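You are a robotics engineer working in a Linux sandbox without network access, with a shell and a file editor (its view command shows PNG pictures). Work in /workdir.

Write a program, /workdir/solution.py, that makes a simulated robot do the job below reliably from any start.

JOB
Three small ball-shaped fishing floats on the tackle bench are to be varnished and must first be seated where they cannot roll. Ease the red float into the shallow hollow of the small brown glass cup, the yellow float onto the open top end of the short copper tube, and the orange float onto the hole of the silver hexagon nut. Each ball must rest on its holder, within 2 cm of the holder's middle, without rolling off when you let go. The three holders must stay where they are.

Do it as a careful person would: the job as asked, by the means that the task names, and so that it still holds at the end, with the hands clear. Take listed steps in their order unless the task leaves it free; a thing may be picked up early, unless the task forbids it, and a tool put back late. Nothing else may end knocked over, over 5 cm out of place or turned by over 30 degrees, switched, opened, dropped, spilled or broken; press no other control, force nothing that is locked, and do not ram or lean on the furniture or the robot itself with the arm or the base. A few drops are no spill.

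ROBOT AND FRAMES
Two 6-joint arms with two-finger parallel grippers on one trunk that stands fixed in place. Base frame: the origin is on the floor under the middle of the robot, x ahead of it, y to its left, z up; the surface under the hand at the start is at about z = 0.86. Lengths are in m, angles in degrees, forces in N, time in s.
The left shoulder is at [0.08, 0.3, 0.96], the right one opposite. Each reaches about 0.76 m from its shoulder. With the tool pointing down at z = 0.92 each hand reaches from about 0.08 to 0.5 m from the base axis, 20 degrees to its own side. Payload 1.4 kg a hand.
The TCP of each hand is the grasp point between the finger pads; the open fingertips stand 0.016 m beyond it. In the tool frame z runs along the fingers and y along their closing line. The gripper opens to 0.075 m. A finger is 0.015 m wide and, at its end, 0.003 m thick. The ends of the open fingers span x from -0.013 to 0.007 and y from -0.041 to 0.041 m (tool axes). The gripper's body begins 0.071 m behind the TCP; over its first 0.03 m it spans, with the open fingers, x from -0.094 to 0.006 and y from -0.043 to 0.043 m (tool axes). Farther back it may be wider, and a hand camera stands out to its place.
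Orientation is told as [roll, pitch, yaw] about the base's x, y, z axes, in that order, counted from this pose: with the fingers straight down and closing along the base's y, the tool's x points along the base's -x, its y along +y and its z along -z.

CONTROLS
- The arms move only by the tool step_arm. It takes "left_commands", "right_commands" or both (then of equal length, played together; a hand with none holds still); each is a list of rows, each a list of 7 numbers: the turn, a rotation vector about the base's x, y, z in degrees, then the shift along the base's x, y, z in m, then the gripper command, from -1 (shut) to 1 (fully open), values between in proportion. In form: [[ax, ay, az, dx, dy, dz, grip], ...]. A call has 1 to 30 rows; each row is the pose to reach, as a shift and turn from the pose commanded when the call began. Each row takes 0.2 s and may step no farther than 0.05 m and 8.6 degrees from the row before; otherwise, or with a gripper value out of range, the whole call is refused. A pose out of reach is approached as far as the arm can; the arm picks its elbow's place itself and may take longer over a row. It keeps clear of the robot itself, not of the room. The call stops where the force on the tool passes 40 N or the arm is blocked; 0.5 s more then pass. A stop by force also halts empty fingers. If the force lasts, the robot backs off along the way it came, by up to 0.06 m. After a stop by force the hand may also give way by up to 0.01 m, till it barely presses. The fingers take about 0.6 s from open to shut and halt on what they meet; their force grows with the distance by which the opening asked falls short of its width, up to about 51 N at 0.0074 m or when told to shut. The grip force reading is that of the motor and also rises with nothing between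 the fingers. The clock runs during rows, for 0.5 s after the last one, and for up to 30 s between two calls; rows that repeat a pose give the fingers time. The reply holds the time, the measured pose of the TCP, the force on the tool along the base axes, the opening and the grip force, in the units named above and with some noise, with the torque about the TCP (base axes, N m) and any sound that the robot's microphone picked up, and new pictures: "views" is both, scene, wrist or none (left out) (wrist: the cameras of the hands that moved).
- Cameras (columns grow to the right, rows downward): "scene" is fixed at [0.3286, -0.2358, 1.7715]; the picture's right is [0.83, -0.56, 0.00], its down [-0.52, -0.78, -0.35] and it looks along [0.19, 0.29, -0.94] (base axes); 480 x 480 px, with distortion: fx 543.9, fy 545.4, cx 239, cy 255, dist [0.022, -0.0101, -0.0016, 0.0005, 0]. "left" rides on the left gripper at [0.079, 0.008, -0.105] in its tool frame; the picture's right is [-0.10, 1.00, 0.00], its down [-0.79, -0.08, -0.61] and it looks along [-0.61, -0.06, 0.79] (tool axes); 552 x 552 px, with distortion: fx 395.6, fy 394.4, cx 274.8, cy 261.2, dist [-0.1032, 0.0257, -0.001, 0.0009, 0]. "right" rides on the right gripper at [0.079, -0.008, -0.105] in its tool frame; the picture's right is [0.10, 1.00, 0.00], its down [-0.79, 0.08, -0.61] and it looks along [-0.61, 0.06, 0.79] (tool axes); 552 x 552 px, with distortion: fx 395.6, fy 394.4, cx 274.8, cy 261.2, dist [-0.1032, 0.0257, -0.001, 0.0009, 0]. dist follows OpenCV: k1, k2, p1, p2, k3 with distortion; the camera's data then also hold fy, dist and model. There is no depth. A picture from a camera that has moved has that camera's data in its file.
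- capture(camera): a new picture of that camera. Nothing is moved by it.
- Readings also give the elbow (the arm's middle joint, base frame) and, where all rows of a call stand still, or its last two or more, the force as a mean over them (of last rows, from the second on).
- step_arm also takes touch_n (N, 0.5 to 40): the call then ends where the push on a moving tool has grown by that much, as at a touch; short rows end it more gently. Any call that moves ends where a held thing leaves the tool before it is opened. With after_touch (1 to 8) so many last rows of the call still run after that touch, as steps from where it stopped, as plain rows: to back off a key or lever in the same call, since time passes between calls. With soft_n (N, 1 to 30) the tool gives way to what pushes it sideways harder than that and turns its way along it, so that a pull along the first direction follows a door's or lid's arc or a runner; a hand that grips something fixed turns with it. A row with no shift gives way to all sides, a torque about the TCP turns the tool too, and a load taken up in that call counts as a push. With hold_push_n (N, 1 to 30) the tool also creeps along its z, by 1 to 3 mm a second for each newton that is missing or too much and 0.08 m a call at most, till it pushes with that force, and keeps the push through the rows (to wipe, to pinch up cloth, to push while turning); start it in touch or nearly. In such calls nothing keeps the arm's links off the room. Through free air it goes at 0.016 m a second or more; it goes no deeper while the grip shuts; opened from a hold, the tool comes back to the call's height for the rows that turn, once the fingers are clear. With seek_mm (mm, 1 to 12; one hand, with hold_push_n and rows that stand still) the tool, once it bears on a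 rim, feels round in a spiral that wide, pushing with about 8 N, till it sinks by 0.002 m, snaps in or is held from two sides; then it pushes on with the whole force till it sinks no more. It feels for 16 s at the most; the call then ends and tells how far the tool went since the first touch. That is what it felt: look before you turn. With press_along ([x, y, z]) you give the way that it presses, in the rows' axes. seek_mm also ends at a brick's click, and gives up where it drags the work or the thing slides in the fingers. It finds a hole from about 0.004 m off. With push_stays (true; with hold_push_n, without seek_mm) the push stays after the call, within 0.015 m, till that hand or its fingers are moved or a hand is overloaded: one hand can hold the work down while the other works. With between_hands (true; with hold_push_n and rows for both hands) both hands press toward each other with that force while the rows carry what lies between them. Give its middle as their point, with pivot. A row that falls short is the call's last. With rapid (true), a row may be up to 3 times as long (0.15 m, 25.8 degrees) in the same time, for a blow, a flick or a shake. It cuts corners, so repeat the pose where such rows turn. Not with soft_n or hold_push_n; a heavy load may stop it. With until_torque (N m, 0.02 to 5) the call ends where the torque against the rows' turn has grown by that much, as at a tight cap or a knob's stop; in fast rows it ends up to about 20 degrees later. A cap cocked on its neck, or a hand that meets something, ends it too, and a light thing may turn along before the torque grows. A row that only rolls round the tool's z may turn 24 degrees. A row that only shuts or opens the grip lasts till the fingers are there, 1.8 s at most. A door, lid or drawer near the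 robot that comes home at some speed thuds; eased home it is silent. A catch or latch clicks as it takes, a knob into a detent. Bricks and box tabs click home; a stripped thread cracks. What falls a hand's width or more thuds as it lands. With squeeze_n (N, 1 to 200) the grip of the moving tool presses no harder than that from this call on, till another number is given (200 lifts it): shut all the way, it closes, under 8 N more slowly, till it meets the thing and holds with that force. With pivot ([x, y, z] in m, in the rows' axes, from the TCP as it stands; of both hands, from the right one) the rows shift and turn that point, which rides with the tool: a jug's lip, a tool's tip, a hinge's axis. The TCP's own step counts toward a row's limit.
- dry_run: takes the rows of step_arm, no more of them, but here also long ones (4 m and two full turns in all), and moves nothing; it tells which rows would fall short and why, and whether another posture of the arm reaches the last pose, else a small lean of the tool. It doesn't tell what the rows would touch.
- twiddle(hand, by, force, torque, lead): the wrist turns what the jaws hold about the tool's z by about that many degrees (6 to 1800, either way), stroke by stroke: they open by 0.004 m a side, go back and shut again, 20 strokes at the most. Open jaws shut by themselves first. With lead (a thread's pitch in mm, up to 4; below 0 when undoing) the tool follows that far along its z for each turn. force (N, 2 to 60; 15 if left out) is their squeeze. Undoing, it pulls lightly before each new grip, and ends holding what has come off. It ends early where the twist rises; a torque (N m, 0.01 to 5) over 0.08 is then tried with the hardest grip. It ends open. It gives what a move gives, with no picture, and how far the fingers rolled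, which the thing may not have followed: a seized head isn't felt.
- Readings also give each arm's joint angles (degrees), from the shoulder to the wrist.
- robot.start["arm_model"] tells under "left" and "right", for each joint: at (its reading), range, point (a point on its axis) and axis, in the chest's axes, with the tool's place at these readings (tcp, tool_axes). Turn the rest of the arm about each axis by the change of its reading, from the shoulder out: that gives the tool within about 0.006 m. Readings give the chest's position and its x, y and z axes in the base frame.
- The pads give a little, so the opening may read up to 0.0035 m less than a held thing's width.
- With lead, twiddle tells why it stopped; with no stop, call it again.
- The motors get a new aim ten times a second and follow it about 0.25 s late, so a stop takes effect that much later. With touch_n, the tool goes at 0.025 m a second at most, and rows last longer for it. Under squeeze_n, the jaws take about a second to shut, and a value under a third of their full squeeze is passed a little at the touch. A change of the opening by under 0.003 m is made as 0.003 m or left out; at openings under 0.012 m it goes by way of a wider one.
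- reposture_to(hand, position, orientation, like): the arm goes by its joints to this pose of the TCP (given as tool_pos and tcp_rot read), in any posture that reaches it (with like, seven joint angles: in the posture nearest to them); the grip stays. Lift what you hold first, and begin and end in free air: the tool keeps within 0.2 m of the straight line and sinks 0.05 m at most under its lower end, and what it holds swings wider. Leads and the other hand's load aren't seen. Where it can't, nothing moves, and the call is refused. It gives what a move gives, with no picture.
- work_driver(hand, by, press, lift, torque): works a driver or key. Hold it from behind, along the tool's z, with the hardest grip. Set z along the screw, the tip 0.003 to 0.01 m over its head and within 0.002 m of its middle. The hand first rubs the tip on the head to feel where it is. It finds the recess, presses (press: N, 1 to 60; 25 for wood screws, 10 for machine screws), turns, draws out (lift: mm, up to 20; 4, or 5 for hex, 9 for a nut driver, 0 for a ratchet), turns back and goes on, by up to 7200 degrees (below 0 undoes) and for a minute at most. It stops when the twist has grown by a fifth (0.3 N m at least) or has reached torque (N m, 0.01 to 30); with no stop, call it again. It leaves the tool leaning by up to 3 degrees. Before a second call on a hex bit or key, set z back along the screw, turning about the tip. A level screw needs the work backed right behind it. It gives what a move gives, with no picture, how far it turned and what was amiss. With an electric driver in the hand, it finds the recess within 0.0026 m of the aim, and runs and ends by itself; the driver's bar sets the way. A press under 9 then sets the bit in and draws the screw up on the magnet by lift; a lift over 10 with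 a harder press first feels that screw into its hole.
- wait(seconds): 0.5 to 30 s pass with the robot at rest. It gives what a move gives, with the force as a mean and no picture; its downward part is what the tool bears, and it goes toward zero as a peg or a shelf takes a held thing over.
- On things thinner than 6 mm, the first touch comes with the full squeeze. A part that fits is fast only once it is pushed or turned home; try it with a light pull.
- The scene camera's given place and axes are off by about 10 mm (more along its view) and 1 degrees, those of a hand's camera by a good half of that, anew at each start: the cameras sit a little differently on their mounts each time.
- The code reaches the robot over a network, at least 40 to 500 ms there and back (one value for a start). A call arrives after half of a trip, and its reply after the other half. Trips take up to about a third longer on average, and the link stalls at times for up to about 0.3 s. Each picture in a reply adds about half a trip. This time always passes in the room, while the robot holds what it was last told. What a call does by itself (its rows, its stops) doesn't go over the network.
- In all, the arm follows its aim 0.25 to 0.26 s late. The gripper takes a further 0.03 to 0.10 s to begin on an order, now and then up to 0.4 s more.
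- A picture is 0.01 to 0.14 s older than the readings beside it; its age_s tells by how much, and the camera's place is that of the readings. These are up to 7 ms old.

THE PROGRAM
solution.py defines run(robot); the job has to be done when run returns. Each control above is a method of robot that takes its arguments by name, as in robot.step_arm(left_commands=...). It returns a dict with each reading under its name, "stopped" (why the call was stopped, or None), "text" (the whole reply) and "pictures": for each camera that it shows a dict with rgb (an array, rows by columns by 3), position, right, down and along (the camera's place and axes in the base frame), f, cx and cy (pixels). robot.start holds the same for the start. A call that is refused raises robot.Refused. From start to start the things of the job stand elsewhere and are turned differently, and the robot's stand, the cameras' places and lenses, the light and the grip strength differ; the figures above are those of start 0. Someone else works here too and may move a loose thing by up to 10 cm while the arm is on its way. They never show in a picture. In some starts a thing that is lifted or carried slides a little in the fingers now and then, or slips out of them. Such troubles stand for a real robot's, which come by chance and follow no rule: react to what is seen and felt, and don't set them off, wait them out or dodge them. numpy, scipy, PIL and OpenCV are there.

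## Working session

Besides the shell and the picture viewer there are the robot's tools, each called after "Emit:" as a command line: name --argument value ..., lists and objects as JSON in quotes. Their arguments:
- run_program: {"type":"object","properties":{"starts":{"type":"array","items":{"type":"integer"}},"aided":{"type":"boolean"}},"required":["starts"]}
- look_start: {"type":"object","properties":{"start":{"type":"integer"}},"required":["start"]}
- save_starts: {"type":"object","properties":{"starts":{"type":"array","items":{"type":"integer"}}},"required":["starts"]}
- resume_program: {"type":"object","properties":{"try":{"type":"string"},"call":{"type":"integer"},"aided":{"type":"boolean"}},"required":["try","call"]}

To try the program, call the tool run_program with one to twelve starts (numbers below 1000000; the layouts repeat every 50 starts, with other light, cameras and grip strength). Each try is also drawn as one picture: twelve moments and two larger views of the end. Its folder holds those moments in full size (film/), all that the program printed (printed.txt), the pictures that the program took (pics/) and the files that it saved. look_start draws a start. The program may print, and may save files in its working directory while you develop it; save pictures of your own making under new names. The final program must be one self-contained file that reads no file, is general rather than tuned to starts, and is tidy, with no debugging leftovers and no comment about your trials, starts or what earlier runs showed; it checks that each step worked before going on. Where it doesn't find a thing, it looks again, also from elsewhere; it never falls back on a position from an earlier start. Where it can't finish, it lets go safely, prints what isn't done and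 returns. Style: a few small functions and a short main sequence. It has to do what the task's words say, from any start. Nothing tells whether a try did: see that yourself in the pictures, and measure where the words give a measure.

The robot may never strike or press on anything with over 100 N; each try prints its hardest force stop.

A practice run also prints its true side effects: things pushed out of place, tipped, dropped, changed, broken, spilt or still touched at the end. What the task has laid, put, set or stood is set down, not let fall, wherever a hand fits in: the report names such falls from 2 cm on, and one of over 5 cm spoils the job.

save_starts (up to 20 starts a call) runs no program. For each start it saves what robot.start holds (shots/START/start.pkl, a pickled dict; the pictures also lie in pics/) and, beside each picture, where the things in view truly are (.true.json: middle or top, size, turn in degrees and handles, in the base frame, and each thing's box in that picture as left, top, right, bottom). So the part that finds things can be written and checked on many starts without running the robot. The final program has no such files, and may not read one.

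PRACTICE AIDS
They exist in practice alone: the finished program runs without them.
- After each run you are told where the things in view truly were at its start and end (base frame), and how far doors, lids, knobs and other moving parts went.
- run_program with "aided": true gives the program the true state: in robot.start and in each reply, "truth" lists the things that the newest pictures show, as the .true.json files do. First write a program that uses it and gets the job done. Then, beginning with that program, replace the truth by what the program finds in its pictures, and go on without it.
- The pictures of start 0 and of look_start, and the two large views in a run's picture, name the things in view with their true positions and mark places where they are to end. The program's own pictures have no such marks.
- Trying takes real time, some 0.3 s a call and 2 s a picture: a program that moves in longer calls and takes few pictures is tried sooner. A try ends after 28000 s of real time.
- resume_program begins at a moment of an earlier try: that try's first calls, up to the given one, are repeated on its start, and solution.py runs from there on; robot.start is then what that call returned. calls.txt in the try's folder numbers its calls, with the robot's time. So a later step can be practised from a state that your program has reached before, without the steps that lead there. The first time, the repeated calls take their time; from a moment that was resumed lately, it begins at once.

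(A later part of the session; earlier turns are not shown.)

View /workdir/dev/m0.png

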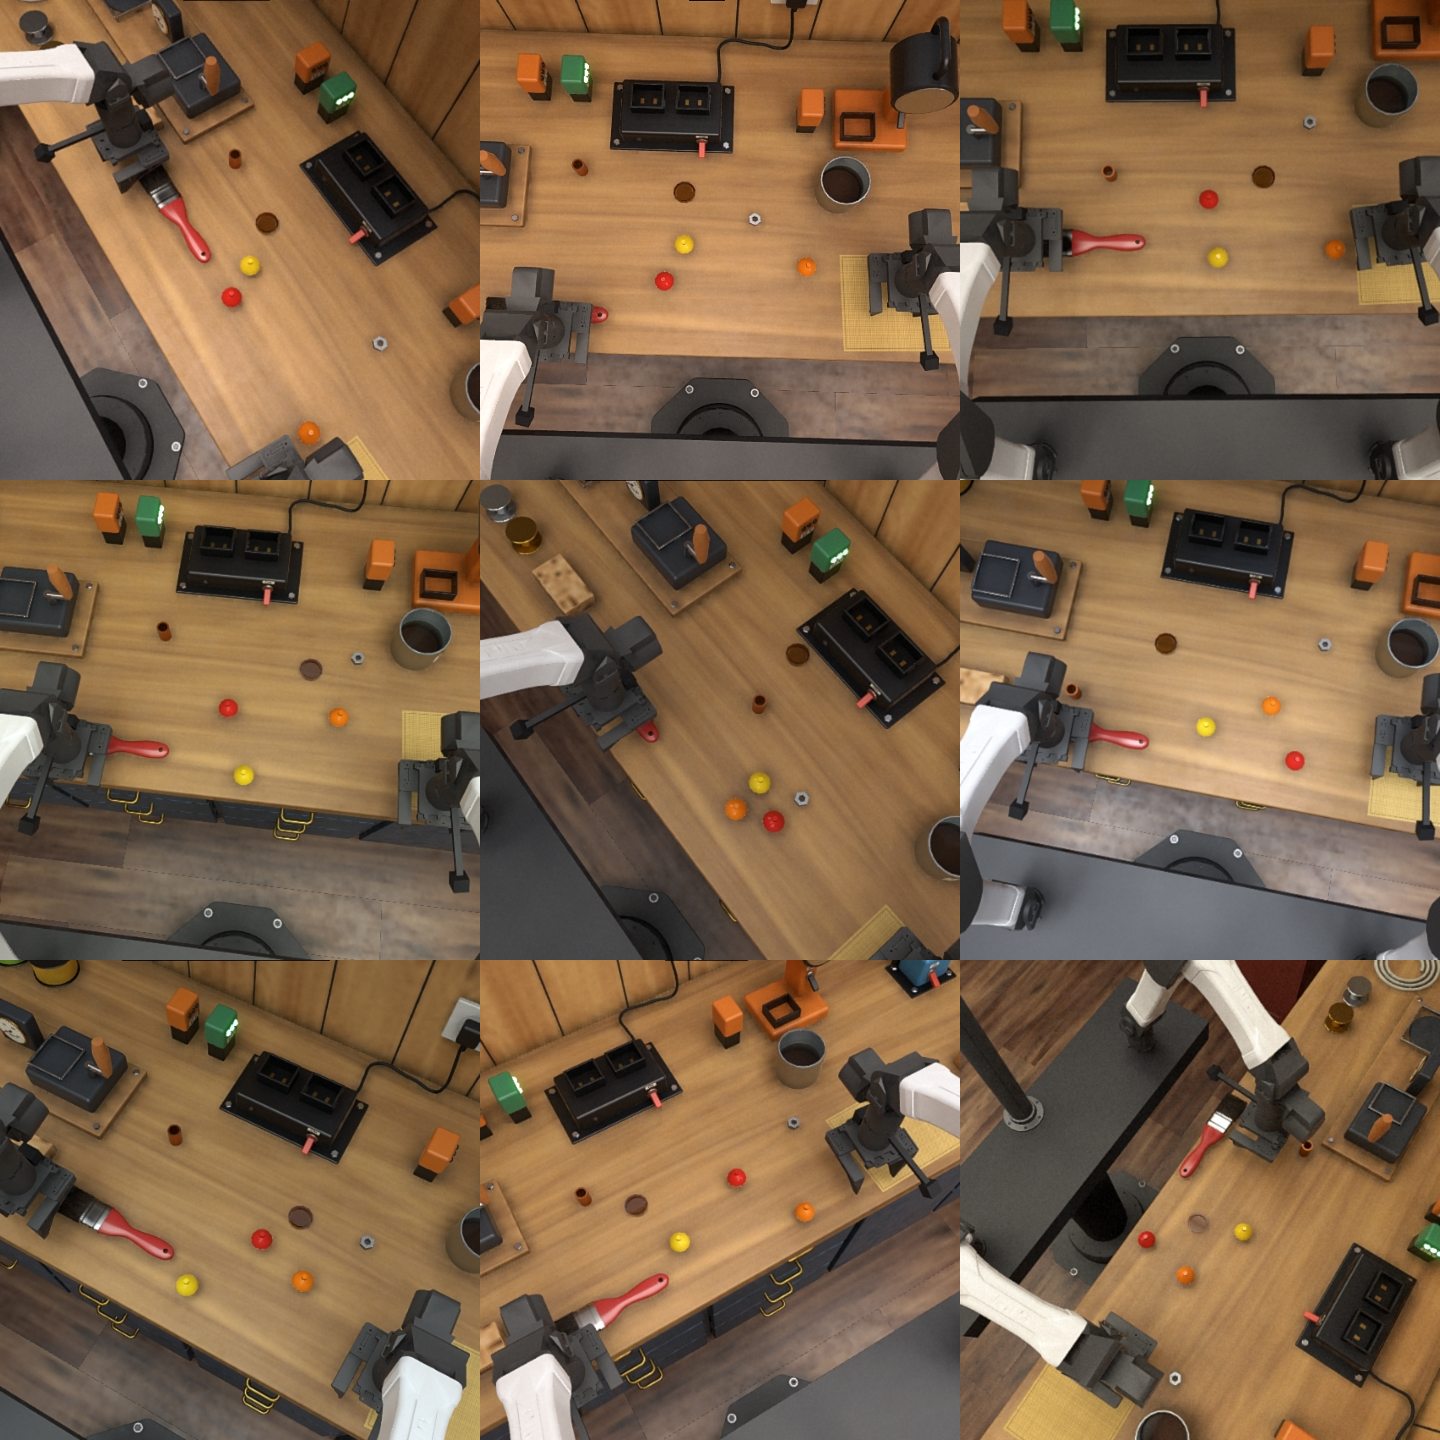

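View /workdir/dev/m1.png

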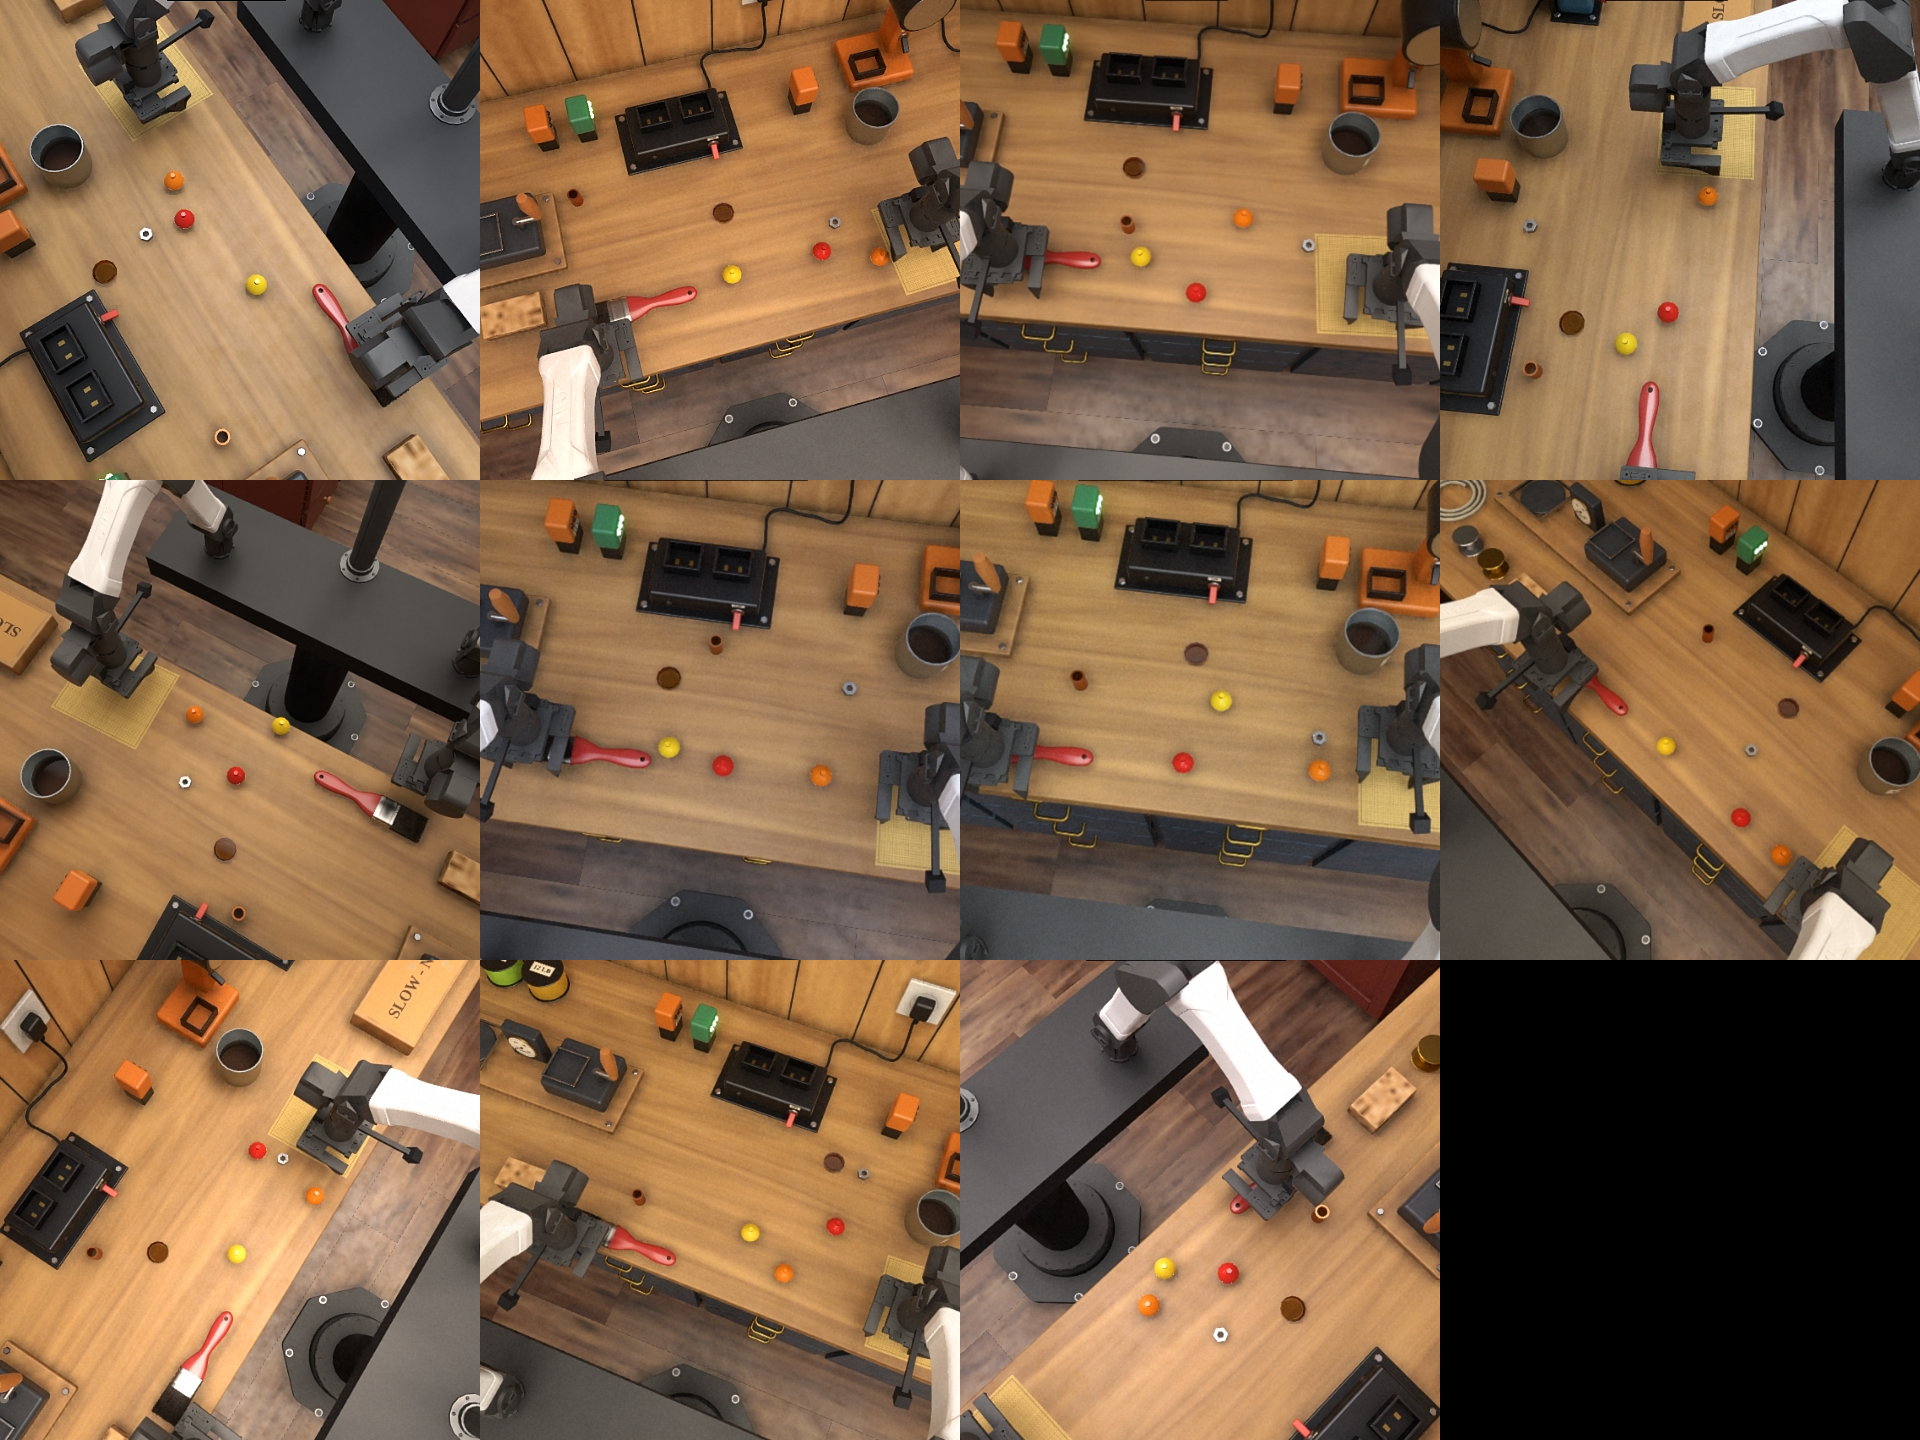

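```bash
cd /workdir; python3 -c "
import json,pickle,numpy as np
for s in range(20):
    t=json.load(open(f'shots/{s}/pics/000_scene.true.json'))['things']
    st=pickle.load(open(f'shots/{s}/start.pkl','rb'))
    print(s, 'L',st['left_tool_pos'],'R',st['right_tool_pos'],'chest',st['chest position'], 'cam',st['pictures']['scene']['position'], st['pictures']['scene']['f'],st['pictures']['left']['f'],st['pictures']['left']['rgb'].shape)
    for x in t:
        if x['name'] in ('bobber','copper coupler','caster cup','hex nut','paint brush','varnish tin'):
            print('    ',x['name'],x['centre'],x['size'],x['yaw'],x['tilt'],x['foot_top_z'])
" | head -180
```

```text
0 L [0.3973, 0.2994, 0.8861] R [0.3068, -0.302, 0.8847] chest [-0.0, 0.0, 0.96] cam [ 0.3286 -0.2358  1.7715] 543.9 395.6 (552, 552, 3)
     bobber [0.513, 0.017, 0.876] [0.032, 0.032, 0.032] -57.0 0 [0.86, 0.892]
     copper coupler [0.602, 0.207, 0.877] [0.024, 0.024, 0.034] -142.0 0 [0.86, 0.894]
     bobber [0.456, -0.014, 0.876] [0.032, 0.032, 0.032] -118.0 0 [0.86, 0.892]
     caster cup [0.583, 0.07, 0.866] [0.04, 0.04, 0.012] -81.0 0 [0.86, 0.872]
     bobber [0.442, -0.264, 0.876] [0.032, 0.032, 0.032] -61.0 0 [0.86, 0.892]
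     hex nut [0.623, -0.211, 0.865] [0.024, 0.021, 0.01] -179.0 0 [0.86, 0.87]
     paint brush [0.456, 0.18, 0.868] [0.22, 0.051, 0.017] 90.0 0 [0.86, 0.877]
     varnish tin [0.706, -0.36, 0.895] [0.09, 0.088, 0.07] 0.0 0 [0.86, 0.93]
1 L [0.3045, 0.2998, 0.886] R [0.3989, -0.3003, 0.8855] chest [0.0, -0.0001, 0.96] cam [0.3327 0.0269 1.861 ] 536.3 395.6 (552, 552, 3)
     bobber [0.515, 0.087, 0.876] [0.032, 0.032, 0.032] -12.0 0 [0.86, 0.892]
     copper coupler [0.657, 0.291, 0.877] [0.024, 0.024, 0.034] 92.0 0 [0.86, 0.894]
     bobber [0.445, 0.121, 0.876] [0.032, 0.032, 0.032] -45.0 0 [0.86, 0.892]
     caster cup [0.617, 0.091, 0.866] [0.04, 0.04, 0.012] -109.0 0 [0.86, 0.872]
     bobber [0.479, -0.142, 0.876] [0.032, 0.032, 0.032] 74.0 0 [0.86, 0.892]
     hex nut [0.569, -0.045, 0.865] [0.024, 0.021, 0.01] -52.0 0 [0.86, 0.87]
     paint brush [0.38, 0.337, 0.868] [0.22, 0.051, 0.017] 90.0 0 [0.86, 0.877]
     varnish tin [0.63, -0.203, 0.895] [0.09, 0.088, 0.07] 0.0 0 [0.86, 0.93]
2 L [0.3953, 0.3028, 0.8959] R [0.3971, -0.2987, 0.8849] chest [0.0001, -0.0, 0.9603] cam [0.3313 0.0088 1.8007] 523.3 395.6 (552, 552, 3)
     bobber [0.412, -0.013, 0.876] [0.032, 0.032, 0.032] -110.0 0 [0.86, 0.892]
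     copper coupler [0.564, 0.179, 0.877] [0.024, 0.024, 0.034] 173.0 0 [0.86, 0.894]
     bobber [0.516, 0.002, 0.876] [0.032, 0.032, 0.032] 141.0 0 [0.86, 0.892]
     caster cup [0.557, -0.097, 0.866] [0.04, 0.04, 0.012] 81.0 0 [0.86, 0.872]
     bobber [0.425, -0.22, 0.876] [0.032, 0.032, 0.032] -5.0 0 [0.86, 0.892]
     hex nut [0.658, -0.183, 0.865] [0.024, 0.021, 0.01] 58.0 0 [0.86, 0.87]
     paint brush [0.441, 0.23, 0.868] [0.22, 0.051, 0.017] 90.0 0 [0.86, 0.877]
     varnish tin [0.691, -0.31, 0.895] [0.09, 0.088, 0.07] 0.0 0 [0.86, 0.93]
3 L [0.3979, 0.3033, 0.8853] R [0.3966, -0.3, 0.8844] chest [-0.0, -0.0, 0.96] cam [ 0.2568 -0.0161  1.7942] 530.4 395.6 (552, 552, 3)
     bobber [0.451, 0.014, 0.876] [0.032, 0.032, 0.032] 16.0 0 [0.86, 0.892]
     copper coupler [0.707, 0.195, 0.877] [0.024, 0.024, 0.034] -59.0 0 [0.86, 0.894]
     bobber [0.57, 0.056, 0.876] [0.032, 0.032, 0.032] -122.0 0 [0.86, 0.892]
     caster cup [0.664, -0.086, 0.866] [0.04, 0.04, 0.012] 159.0 0 [0.86, 0.872]
     bobber [0.575, -0.142, 0.876] [0.032, 0.032, 0.032] -61.0 0 [0.86, 0.892]
     hex nut [0.697, -0.171, 0.865] [0.024, 0.021, 0.01] -23.0 0 [0.86, 0.87]
     paint brush [0.48, 0.266, 0.868] [0.22, 0.051, 0.017] 90.0 0 [0.86, 0.877]
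     varnish tin [0.73, -0.274, 0.895] [0.09, 0.088, 0.07] 0.0 0 [0.86, 0.93]
4 L [0.3064, 0.2979, 0.8849] R [0.3965, -0.2994, 0.8846] chest [0.0002, 0.0001, 0.9599] cam [ 0.2766 -0.0742  1.8067] 591.1 395.6 (552, 552, 3)
     bobber [0.47, 0.059, 0.876] [0.032, 0.032, 0.032] 167.0 0 [0.86, 0.892]
     copper coupler [0.555, 0.165, 0.877] [0.024, 0.024, 0.034] 62.0 0 [0.86, 0.894]
     bobber [0.448, -0.003, 0.876] [0.032, 0.032, 0.032] -13.0 0 [0.86, 0.892]
     caster cup [0.669, 0.198, 0.866] [0.04, 0.04, 0.012] -14.0 0 [0.86, 0.872]
     bobber [0.413, 0.049, 0.876] [0.032, 0.032, 0.032] -10.0 0 [0.86, 0.892]
     hex nut [0.509, -0.002, 0.865] [0.024, 0.021, 0.01] -29.0 0 [0.86, 0.87]
     paint brush [0.38, 0.337, 0.868] [0.22, 0.051, 0.017] 90.0 0 [0.86, 0.877]
     varnish tin [0.63, -0.203, 0.895] [0.09, 0.088, 0.07] 0.0 0 [0.86, 0.93]
5 L [0.3081, 0.2979, 0.8852] R [0.3973, -0.2997, 0.8845] chest [-0.0001, -0.0002, 0.96] cam [0.2597 0.022  1.7986] 517.9 395.6 (552, 552, 3)
     bobber [0.428, 0.049, 0.876] [0.032, 0.032, 0.032] -118.0 0 [0.86, 0.892]
     copper coupler [0.447, 0.299, 0.877] [0.024, 0.024, 0.034] 44.0 0 [0.86, 0.894]
     bobber [0.397, -0.119, 0.876] [0.032, 0.032, 0.032] 176.0 0 [0.86, 0.892]
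     caster cup [0.57, 0.152, 0.866] [0.04, 0.04, 0.012] -163.0 0 [0.86, 0.872]
     bobber [0.488, -0.061, 0.876] [0.032, 0.032, 0.032] 136.0 0 [0.86, 0.892]
     hex nut [0.624, -0.141, 0.865] [0.024, 0.021, 0.01] 160.0 0 [0.86, 0.87]
     paint brush [0.38, 0.26, 0.868] [0.22, 0.051, 0.017] 90.0 0 [0.86, 0.877]
     varnish tin [0.63, -0.28, 0.895] [0.09, 0.088, 0.07] 0.0 0 [0.86, 0.93]
6 L [0.3936, 0.2999, 0.8946] R [0.3964, -0.303, 0.8854] chest [-0.0, 0.0001, 0.96] cam [ 0.2419 -0.1555  1.7624] 571.2 395.6 (552, 552, 3)
     bobber [0.433, 0.019, 0.876] [0.032, 0.032, 0.032] 161.0 0 [0.86, 0.892]
     copper coupler [0.657, 0.175, 0.877] [0.024, 0.024, 0.034] -142.0 0 [0.86, 0.894]
     bobber [0.558, -0.049, 0.876] [0.032, 0.032, 0.032] -70.0 0 [0.86, 0.892]
     caster cup [0.626, -0.087, 0.866] [0.04, 0.04, 0.012] -78.0 0 [0.86, 0.872]
     bobber [0.527, -0.139, 0.876] [0.032, 0.032, 0.032] -38.0 0 [0.86, 0.892]
     hex nut [0.64, -0.203, 0.865] [0.024, 0.021, 0.01] 132.0 0 [0.86, 0.87]
     paint brush [0.466, 0.18, 0.868] [0.22, 0.051, 0.017] 90.0 0 [0.86, 0.877]
     varnish tin [0.716, -0.36, 0.895] [0.09, 0.088, 0.07] 0.0 0 [0.86, 0.93]
7 L [0.3053, 0.2996, 0.885] R [0.3978, -0.3036, 0.885] chest [-0.0001, -0.0, 0.96] cam [0.1702 0.1494 1.7587] 540.0 395.6 (552, 552, 3)
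     bobber [0.473, 0.057, 0.876] [0.032, 0.032, 0.032] 154.0 0 [0.86, 0.892]
     copper coupler [0.635, 0.167, 0.877] [0.024, 0.024, 0.034] -152.0 0 [0.86, 0.894]
     bobber [0.53, -0.092, 0.876] [0.032, 0.032, 0.032] 0.0 0 [0.86, 0.892]
     caster cup [0.576, 0.091, 0.866] [0.04, 0.04, 0.012] -80.0 0 [0.86, 0.872]
     bobber [0.412, -0.163, 0.876] [0.032, 0.032, 0.032] 3.0 0 [0.86, 0.892]
     hex nut [0.579, -0.248, 0.865] [0.024, 0.021, 0.01] -84.0 0 [0.86, 0.87]
     paint brush [0.43, 0.218, 0.868] [0.22, 0.051, 0.017] 90.0 0 [0.86, 0.877]
     varnish tin [0.68, -0.322, 0.895] [0.09, 0.088, 0.07] 0.0 0 [0.86, 0.93]
8 L [0.3886, 0.2242, 0.8875] R [0.3977, -0.3032, 0.8857] chest [-0.0002, 0.0001, 0.96] cam [ 0.569  -0.2223  1.7768] 461.5 395.6 (552, 552, 3)
     bobber [0.504, 0.032, 0.876] [0.032, 0.032, 0.032] 46.0 0 [0.86, 0.892]
     copper coupler [0.519, 0.259, 0.877] [0.024, 0.024, 0.034] 130.0 0 [0.86, 0.894]
     bobber [0.351, -0.088, 0.876] [0.032, 0.032, 0.032] 96.0 0 [0.86, 0.892]
     caster cup [0.416, -0.001, 0.866] [0.04, 0.04, 0.012] -96.0 0 [0.86, 0.872]
     bobber [0.456, -0.105, 0.876] [0.032, 0.032, 0.032] 155.0 0 [0.86, 0.892]
     hex nut [0.545, -0.273, 0.865] [0.024, 0.021, 0.01] -55.0 0 [0.86, 0.87]
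     paint brush [0.332, 0.18, 0.868] [0.22, 0.051, 0.017] 90.0 0 [0.86, 0.877]
     varnish tin [0.582, -0.36, 0.895] [0.09, 0.088, 0.07] 0.0 0 [0.86, 0.93]
9 L [0.3066, 0.2994, 0.8857] R [0.3971, -0.2995, 0.885] chest [-0.0001, 0.0001, 0.96] cam [0.6191 0.2671 1.7756] 548.7 395.6 (552, 552, 3)
     bobber [0.466, 0.096, 0.876] [0.032, 0.032, 0.032] -164.0 0 [0.86, 0.892]
     copper coupler [0.644, 0.27, 0.877] [0.024, 0.024, 0.034] 140.0 0 [0.86, 0.894]
     bobber [0.507, -0.07, 0.876] [0.032, 0.032, 0.032] 109.0 0 [0.86, 0.892]
     caster cup [0.67, -0.063, 0.866] [0.04, 0.04, 0.012] 107.0 0 [0.86, 0.872]
     bobber [0.485, -0.142, 0.876] [0.032, 0.032, 0.032] -103.0 0 [0.86, 0.892]
     hex nut [0.577, -0.085, 0.865] [0.024, 0.021, 0.01] -168.0 0 [0.86, 0.87]
     paint brush [0.38, 0.264, 0.868] [0.22, 0.051, 0.017] 90.0 0 [0.86, 0.877]
     varnish tin [0.63, -0.276, 0.895] [0.09, 0.088, 0.07] 0.0 0 [0.86, 0.93]
10 L [0.3058, 0.3011, 0.8862] R [0.3971, -0.2993, 0.8857] chest [-0.0001, 0.0003, 0.9601] cam [0.2018 0.1315 1.8327] 523.9 395.6 (552, 552, 3)
     bobber [0.447, 0.044, 0.876] [0.032, 0.032, 0.032] -99.0 0 [0.86, 0.892]
     copper coupler [0.674, 0.299, 0.877] [0.024, 0.024, 0.034] 145.0 0 [0.86, 0.894]
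     bobber [0.447, -0.133, 0.876] [0.032, 0.032, 0.032] 61.0 0 [0.86, 0.892]
     caster cup [0.572, 0.027, 0.866] [0.04, 0.04, 0.012] 23.0 0 [0.86, 0.872]
     bobber [0.408, -0.235, 0.876] [0.032, 0.032, 0.032] 10.0 0 [0.86, 0.892]
     hex nut [0.498, -0.178, 0.865] [0.024, 0.021, 0.01] 161.0 0 [0.86, 0.87]
     paint brush [0.434, 0.23, 0.868] [0.22, 0.051, 0.017] 90.0 0 [0.86, 0.877]
     varnish tin [0.684, -0.31, 0.895] [0.09, 0.088, 0.07] 0.0 0 [0.86, 0.93]
11 L [0.3971, 0.2992, 0.8886] R [0.3961, -0.3026, 0.8872] chest [0.0001, 0.0, 0.96] cam [ 0.1921 -0.0239  1.7614] 545.1 395.6 (552, 552, 3)
     bobber [0.482, 0.096, 0.876] [0.032, 0.032, 0.032] 97.0 0 [0.86, 0.892]
     copper coupler [0.539, 0.126, 0.877] [0.024, 0.024, 0.034] 23.0 0 [0.86, 0.894]
     bobber [0.426, -0.005, 0.876] [0.032, 0.032, 0.032] -79.0 0 [0.86, 0.892]
     caster cup [0.656, 0.13, 0.866] [0.04, 0.04, 0.012] 139.0 0 [0.86, 0.872]
     bobber [0.569, -0.077, 0.876] [0.032, 0.032, 0.032] 15.0 0 [0.86, 0.892]
     hex nut [0.53, -0.195, 0.865] [0.024, 0.021, 0.01] -11.0 0 [0.86, 0.87]
     paint brush [0.47, 0.28, 0.868] [0.22, 0.051, 0.017] 90.0 0 [0.86, 0.877]
     varnish tin [0.72, -0.26, 0.895] [0.09, 0.088, 0.07] 0.0 0 [0.86, 0.93]
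12 L [0.3974, 0.3005, 0.8858] R [0.3982, -0.3, 0.8847] chest [0.0002, -0.0002, 0.9601] cam [0.4207 0.2302 1.7642] 546.9 395.6 (552, 552, 3)
     bobber [0.518, 0.061, 0.876] [0.032, 0.032, 0.032] -14.0 0 [0.86, 0.892]
     copper coupler [0.658, 0.117, 0.877] [0.024, 0.024, 0.034] 50.0 0 [0.86, 0.894]
     bobber [0.456, 0.003, 0.876] [0.032, 0.032, 0.032] -83.0 0 [0.86, 0.892]
     caster cup [0.611, 0.035, 0.866] [0.04, 0.04, 0.012] -101.0 0 [0.86, 0.872]
     bobber [0.408, -0.213, 0.876] [0.032, 0.032, 0.032] 33.0 0 [0.86, 0.892]
     hex nut [0.713, -0.129, 0.865] [0.024, 0.021, 0.01] -164.0 0 [0.86, 0.87]
     paint brush [0.471, 0.23, 0.868] [0.22, 0.051, 0.017] 90.0 0 [0.86, 0.877]
     varnish tin [0.721, -0.31, 0.895] [0.09, 0.088, 0.07] 0.0 0 [0.86, 0.93]
13 L [0.3056, 0.302, 0.8861] R [0.3973, -0.3026, 0.8856] chest [-0.0001, -0.0, 0.96] cam [0.6782 0.1004 1.7745] 478.4 395.6 (552, 552, 3)
     bobber [0.378, 0.023, 0.876] [0.032, 0.032, 0.032] 61.0 0 [0.86, 0.892]
     copper coupler [0.72, 0.118, 0.877] [0.024, 0.024, 0.034] 141.0 0 [0.86, 0.894]
     bobber [0.508, -0.006, 0.876] [0.032, 0.032, 0.032] -114.0 0 [0.86, 0.892]
     caster cup [0.637, 0.043, 0.866] [0.04, 0.04, 0.012] -99.0 0 [0.86, 0.872]
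     bobber [0.44, -0.138, 0.876] [0.032, 0.032, 0.032] -105.0 0 [0.86, 0.892]
     hex nut [0.565, -0.086, 0.865] [0.024, 0.021, 0.01] -110.0 0 [0.86, 0.87]
     paint brush [0.43, 0.239, 0.868] [0.22, 0.051, 0.017] 90.0 0 [0.86, 0.877]
     varnish tin [0.68, -0.301, 0.895] [0.09, 0.088, 0.07] 0.0 0 [0.86, 0.93]
14 L [0.3979, 0.2996, 0.8867] R [0.3973, -0.3027, 0.8854] chest [-0.0001, -0.0, 0.96] cam [ 0.2682 -0.0239  1.7781] 574.7 395.6 (552, 552, 3)
     bobber [0.465, 0.089, 0.876] [0.032, 0.032, 0.032] 89.0 0 [0.86, 0.892]
     copper coupler [0.653, 0.039, 0.877] [0.024, 0.024, 0.034] -71.0 0 [0.86, 0.894]
     bobber [0.447, -0.003, 0.876] [0.032, 0.032, 0.032] -121.0 0 [0.86, 0.892]
     caster cup [0.584, 0.11, 0.866] [0.04, 0.04, 0.012] 159.0 0 [0.86, 0.872]
     bobber [0.454, -0.162, 0.876] [0.032, 0.032, 0.032] 61.0 0 [0.86, 0.892]
     hex nut [0.61, -0.195, 0.865] [0.024, 0.021, 0.01] 156.0 0 [0.86, 0.87]
     paint brush [0.439, 0.23, 0.868] [0.22, 0.051, 0.017] 90.0 0 [0.86, 0.877]
     varnish tin [0.689, -0.31, 0.895] [0.09, 0.088, 0.07] 0.0 0 [0.86, 0.93]
15 L [0.3045, 0.2998, 0.8848] R [0.3968, -0.2996, 0.8846] chest [-0.0001, 0.0002, 0.9601] cam [ 0.1369 -0.0263  1.7622] 583.1 395.6 (552, 552, 3)
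     bobber [0.503, -0.026, 0.876] [0.032, 0.032, 0.032] 50.0 0 [0.86, 0.892]
     copper coupler [0.509, 0.214, 0.877] [0.024, 0.024, 0.034] -121.0 0 [0.86, 0.894]
     bobber [0.389, 0.023, 0.876] [0.032, 0.032, 0.032] -51.0 0 [0.86, 0.892]
     caster cup [0.587, 0.026, 0.866] [0.04, 0.04, 0.012] 33.0 0 [0.86, 0.872]
     bobber [0.403, -0.195, 0.876] [0.032, 0.032, 0.032] -94.0 0 [0.86, 0.892]
     hex nut [0.461, -0.193, 0.865] [0.024, 0.021, 0.01] -105.0 0 [0.86, 0.87]
     paint brush [0.38, 0.283, 0.868] [0.22, 0.051, 0.017] 90.0 0 [0.86, 0.877]
     varnish tin [0.63, -0.257, 0.895] [0.09, 0.088, 0.07] 0.0 0 [0.86, 0.93]
16 L [0.3931, 0.3011, 0.8904] R [0.3971, -0.2992, 0.8843] chest [0.0001, 0.0001, 0.9601] cam [ 0.267  -0.166   1.7559] 491.3 395.6 (552, 552, 3)
     bobber [0.485, 0.074, 0.876] [0.032, 0.032, 0.032] -26.0 0 [0.86, 0.892]
     copper coupler [0.72, 0.186, 0.877] [0.024, 0.024, 0.034] 86.0 0 [0.86, 0.894]
     bobber [0.482, -0.117, 0.876] [0.032, 0.032, 0.032] 94.0 0 [0.86, 0.892]
     caster cup [0.71, -0.039, 0.866] [0.04, 0.04, 0.012] 116.0 0 [0.86, 0.872]
     bobber [0.482, -0.21, 0.876] [0.032, 0.032, 0.032] -157.0 0 [0.86, 0.892]
     hex nut [0.594, -0.045, 0.865] [0.024, 0.021, 0.01] -103.0 0 [0.86, 0.87]
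     paint brush [0.48, 0.294, 0.868] [0.22, 0.051, 0.017] 90.0 0 [0.86, 0.877]
     varnish tin [0.73, -0.246, 0.895] [0.09, 0.088, 0.07] 0.0 0 [0.86, 0.93]
17 L [0.3085, 0.2994, 0.8856] R [0.3973, -0.2995, 0.8848] chest [-0.0001, 0.0001, 0.9602] cam [0.4352 0.0565 1.8297] 504.8 395.6 (552, 552, 3)
     bobber [0.478, -0.02, 0.876] [0.032, 0.032, 0.032] -54.0 0 [0.86, 0.892]
     copper coupler [0.706, 0.124, 0.877] [0.024, 0.024, 0.034] -48.0 0 [0.86, 0.894]
     bobber [0.553, -0.213, 0.876] [0.032, 0.032, 0.032] -35.0 0 [0.86, 0.892]
     caster cup [0.607, 0.058, 0.866] [0.04, 0.04, 0.012] -109.0 0 [0.86, 0.872]
     bobber [0.411, -0.196, 0.876] [0.032, 0.032, 0.032] 155.0 0 [0.86, 0.892]
     hex nut [0.503, -0.228, 0.865] [0.024, 0.021, 0.01] 67.0 0 [0.86, 0.87]
     paint brush [0.43, 0.193, 0.868] [0.22, 0.051, 0.017] 90.0 0 [0.86, 0.877]
     varnish tin [0.68, -0.347, 0.895] [0.09, 0.088, 0.07] 0.0 0 [0.86, 0.93]
18 L [0.305, 0.3032, 0.8872] R [0.3966, -0.2973, 0.8853] chest [-0.0001, -0.0001, 0.96] cam [ 0.2325 -0.0435  1.7957] 497.3 395.6 (552, 552, 3)
     bobber [0.496, 0.003, 0.876] [0.032, 0.032, 0.032] -108.0 0 [0.86, 0.892]
     copper coupler [0.482, 0.232, 0.877] [0.024, 0.024, 0.034] 95.0 0 [0.86, 0.894]
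     bobber [0.568, -0.145, 0.876] [0.032, 0.032, 0.032] -116.0 0 [0.86, 0.892]
     caster cup [0.697, -0.102, 0.866] [0.04, 0.04, 0.012] -156.0 0 [0.86, 0.872]
     bobber [0.446, -0.083, 0.876] [0.032, 0.032, 0.032] -53.0 0 [0.86, 0.892]
     hex nut [0.697, -0.165, 0.865] [0.024, 0.021, 0.01] -99.0 0 [0.86, 0.87]
     paint brush [0.393, 0.23, 0.868] [0.22, 0.051, 0.017] 90.0 0 [0.86, 0.877]
     varnish tin [0.643, -0.31, 0.895] [0.09, 0.088, 0.07] 0.0 0 [0.86, 0.93]
19 L [0.3973, 0.2993, 0.8862] R [0.394, -0.3009, 0.8856] chest [0.0, 0.0, 0.9599] cam [ 0.5608 -0.0055  1.8253] 574.8 395.6 (552, 552, 3)
     bobber [0.423, 0.077, 0.876] [0.032, 0.032, 0.032] 13.0 0 [0.86, 0.892]
     copper coupler [0.537, 0.329, 0.877] [0.024, 0.024, 0.034] -125.0 0 [0.86, 0.894]
     bobber [0.501, 0.147, 0.876] [0.032, 0.032, 0.032] 82.0 0 [0.86, 0.892]
     caster cup [0.615, 0.183, 0.866] [0.04, 0.04, 0.012] -163.0 0 [0.86, 0.872]
     bobber [0.449, 0.017, 0.876] [0.032, 0.032, 0.032] -118.0 0 [0.86, 0.892]
     hex nut [0.563, 0.069, 0.865] [0.024, 0.021, 0.01] 53.0 0 [0.86, 0.87]
     paint brush [0.43, 0.341, 0.868] [0.22, 0.051, 0.017] 90.0 0 [0.86, 0.877]
```

```bash
cd /workdir; cat > dev/kin.py <<'E'
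import numpy as np, pickle
from scipy.spatial.transform import Rotation as Rot
from scipy.optimize import least_squares
R0=np.diag([-1.,1,-1])
def fk(m,q,chest=np.array([0,0,.96])):
    R=np.eye(3); t=np.zeros(3); pts=[]
    for i in range(7):
        ax=np.array(m['axis'][i]); p=np.array(m['point'][i])
        pts.append(R@p+t+chest)
        if np.linalg.norm(ax)<.5: continue
        Ri=Rot.from_rotvec(ax/np.linalg.norm(ax)*np.radians(q[i]-m['at'][i])).as_matrix()
        t=R@(p-Ri@p)+t; R=R@Ri
    return R@np.array(m['tcp'])+t+chest, R@np.array(m['tool_axes']).T, np.array(pts)
E
python3 -c "
import sys; sys.path.insert(0,'dev')
from kin import *
import json
st=pickle.load(open('shots/0/start.pkl','rb'))
m=st['arm_model']['left']
p,R,pts=fk(m,[0,90,0,2,0,90,0]); print(p,R,pts)
P=np.array(m['point']); print(np.linalg.norm(P[3]-P[1]),np.linalg.norm(P[4]-P[3]))
for e in (2,10,13,14,20,30,40): 
    p,R,pts=fk(m,[0,90,0,e,0,90,0]); print(e,np.linalg.norm(pts[4]-pts[1]))
rs=[]
for s in range(20):
    t=json.load(open(f'shots/{s}/pics/000_scene.true.json'))['things']
    o=[]
    for x in t:
        if x['name'] in ('bobber','copper coupler','caster cup','hex nut'):
            c=x['centre']; o.append('%s %.3f/%.3f'%(x['name'][:3],np.hypot(c[0]-.06,c[1]-.3),np.hypot(c[0]-.06,c[1]+.3)))
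    print(s,' | '.join(o))
"
python3 - <<'E'
import cv2,numpy as np
ims=[]
for s,b in ((0,(20,20,200,200)),(7,(320,80,480,240)),(12,(170,20,350,200)),(9,(60,0,220,160)),(13,(30,70,190,230)),(8,(240,80,400,240))):
    i=cv2.imread(f'/workdir/shots/{s}/pics/000_scene.png')[b[1]:b[3],b[0]:b[2]]
    i=(255*(i/255.)**0.6).astype(np.uint8)
    ims.append(cv2.resize(i,(480,480),interpolation=cv2.INTER_CUBIC))
cv2.imwrite('/workdir/dev/m0.png',np.vstack([np.hstack(ims[:3]),np.hstack(ims[3:])]))
E
```

```text
[0.82953625 0.29988374 0.95916229] [[-3.48233151e-02  1.34138133e-04  9.99418116e-01]
 [-2.51002233e-06  9.99996192e-01 -2.08634649e-04]
 [-9.99371766e-01 -9.20489756e-05 -3.48051072e-02]] [[0.06       0.3        0.9191    ]
 [0.08000025 0.30000821 0.96      ]
 [0.08000025 0.30000821 0.96      ]
 [0.34394669 0.29993471 0.96002634]
 [0.59091051 0.29994637 1.01147594]
 [0.666235   0.29995799 1.04840237]
 [0.70014719 0.30000409 1.0077117 ]]
0.2639464529028568 0.2522661094955087
2 0.5134969043199866
10 0.5159344944924329
13 0.5162011392684083
14 0.5162114457294331
20 0.5154483479124251
30 0.5110413524494161
40 0.5027471010983555
0 bob 0.534/0.553 | cop 0.550/0.742 | bob 0.505/0.488 | cas 0.571/0.641 | bob 0.681/0.384 | hex 0.760/0.570
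1 bob 0.502/0.597 | cop 0.597/0.840 | bob 0.425/0.570 | cas 0.595/0.681 | bob 0.609/0.448 | hex 0.615/0.569
2 bob 0.471/0.454 | cop 0.518/0.695 | bob 0.545/0.547 | cas 0.636/0.537 | bob 0.635/0.374 | hex 0.769/0.609
3 bob 0.484/0.501 | cop 0.655/0.815 | bob 0.565/0.622 | cas 0.717/0.641 | bob 0.679/0.539 | hex 0.792/0.650
4 bob 0.476/0.545 | cop 0.513/0.679 | bob 0.492/0.489 | cas 0.617/0.787 | bob 0.433/0.496 | hex 0.541/0.539
5 bob 0.445/0.507 | cop 0.387/0.713 | bob 0.538/0.383 | cas 0.531/0.681 | bob 0.560/0.490 | hex 0.716/0.586
6 bob 0.467/0.491 | cop 0.610/0.763 | bob 0.608/0.558 | cas 0.686/0.605 | bob 0.641/0.494 | hex 0.768/0.588
7 bob 0.479/0.546 | cop 0.590/0.741 | bob 0.612/0.514 | cas 0.557/0.647 | bob 0.582/0.378 | hex 0.755/0.522
8 bob 0.519/0.554 | cop 0.461/0.723 | bob 0.485/0.360 | cas 0.466/0.465 | bob 0.566/0.441 | hex 0.751/0.486
9 bob 0.454/0.567 | cop 0.585/0.816 | bob 0.580/0.503 | cas 0.710/0.654 | bob 0.613/0.453 | hex 0.645/0.560
10 bob 0.464/0.518 | cop 0.614/0.858 | bob 0.581/0.421 | cas 0.580/0.608 | bob 0.638/0.354 | hex 0.648/0.455
11 bob 0.469/0.579 | cop 0.510/0.641 | bob 0.476/0.470 | cas 0.620/0.735 | bob 0.633/0.556 | hex 0.683/0.482
12 bob 0.517/0.583 | cop 0.625/0.729 | bob 0.495/0.499 | cas 0.611/0.645 | bob 0.620/0.359 | hex 0.781/0.675
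13 bob 0.422/0.453 | cop 0.685/0.781 | bob 0.543/0.536 | cas 0.632/0.671 | bob 0.580/0.413 | hex 0.636/0.548
14 bob 0.457/0.562 | cop 0.648/0.683 | bob 0.492/0.488 | cas 0.557/0.665 | bob 0.607/0.417 | hex 0.740/0.560
15 bob 0.550/0.521 | cop 0.457/0.682 | bob 0.430/0.461 | cas 0.594/0.620 | bob 0.602/0.359 | hex 0.635/0.415
16 bob 0.481/0.566 | cop 0.670/0.820 | bob 0.593/0.460 | cas 0.733/0.700 | bob 0.662/0.431 | hex 0.636/0.592
17 bob 0.526/0.503 | cop 0.670/0.773 | bob 0.711/0.501 | cas 0.598/0.654 | bob 0.608/0.366 | hex 0.689/0.449
18 bob 0.528/0.531 | cop 0.427/0.679 | bob 0.675/0.531 | cas 0.753/0.667 | bob 0.544/0.443 | hex 0.789/0.651
19 bob 0.426/0.523 | cop 0.478/0.789 | bob 0.467/0.628 | cas 0.567/0.736 | bob 0.481/0.502 | hex 0.554/0.624
```

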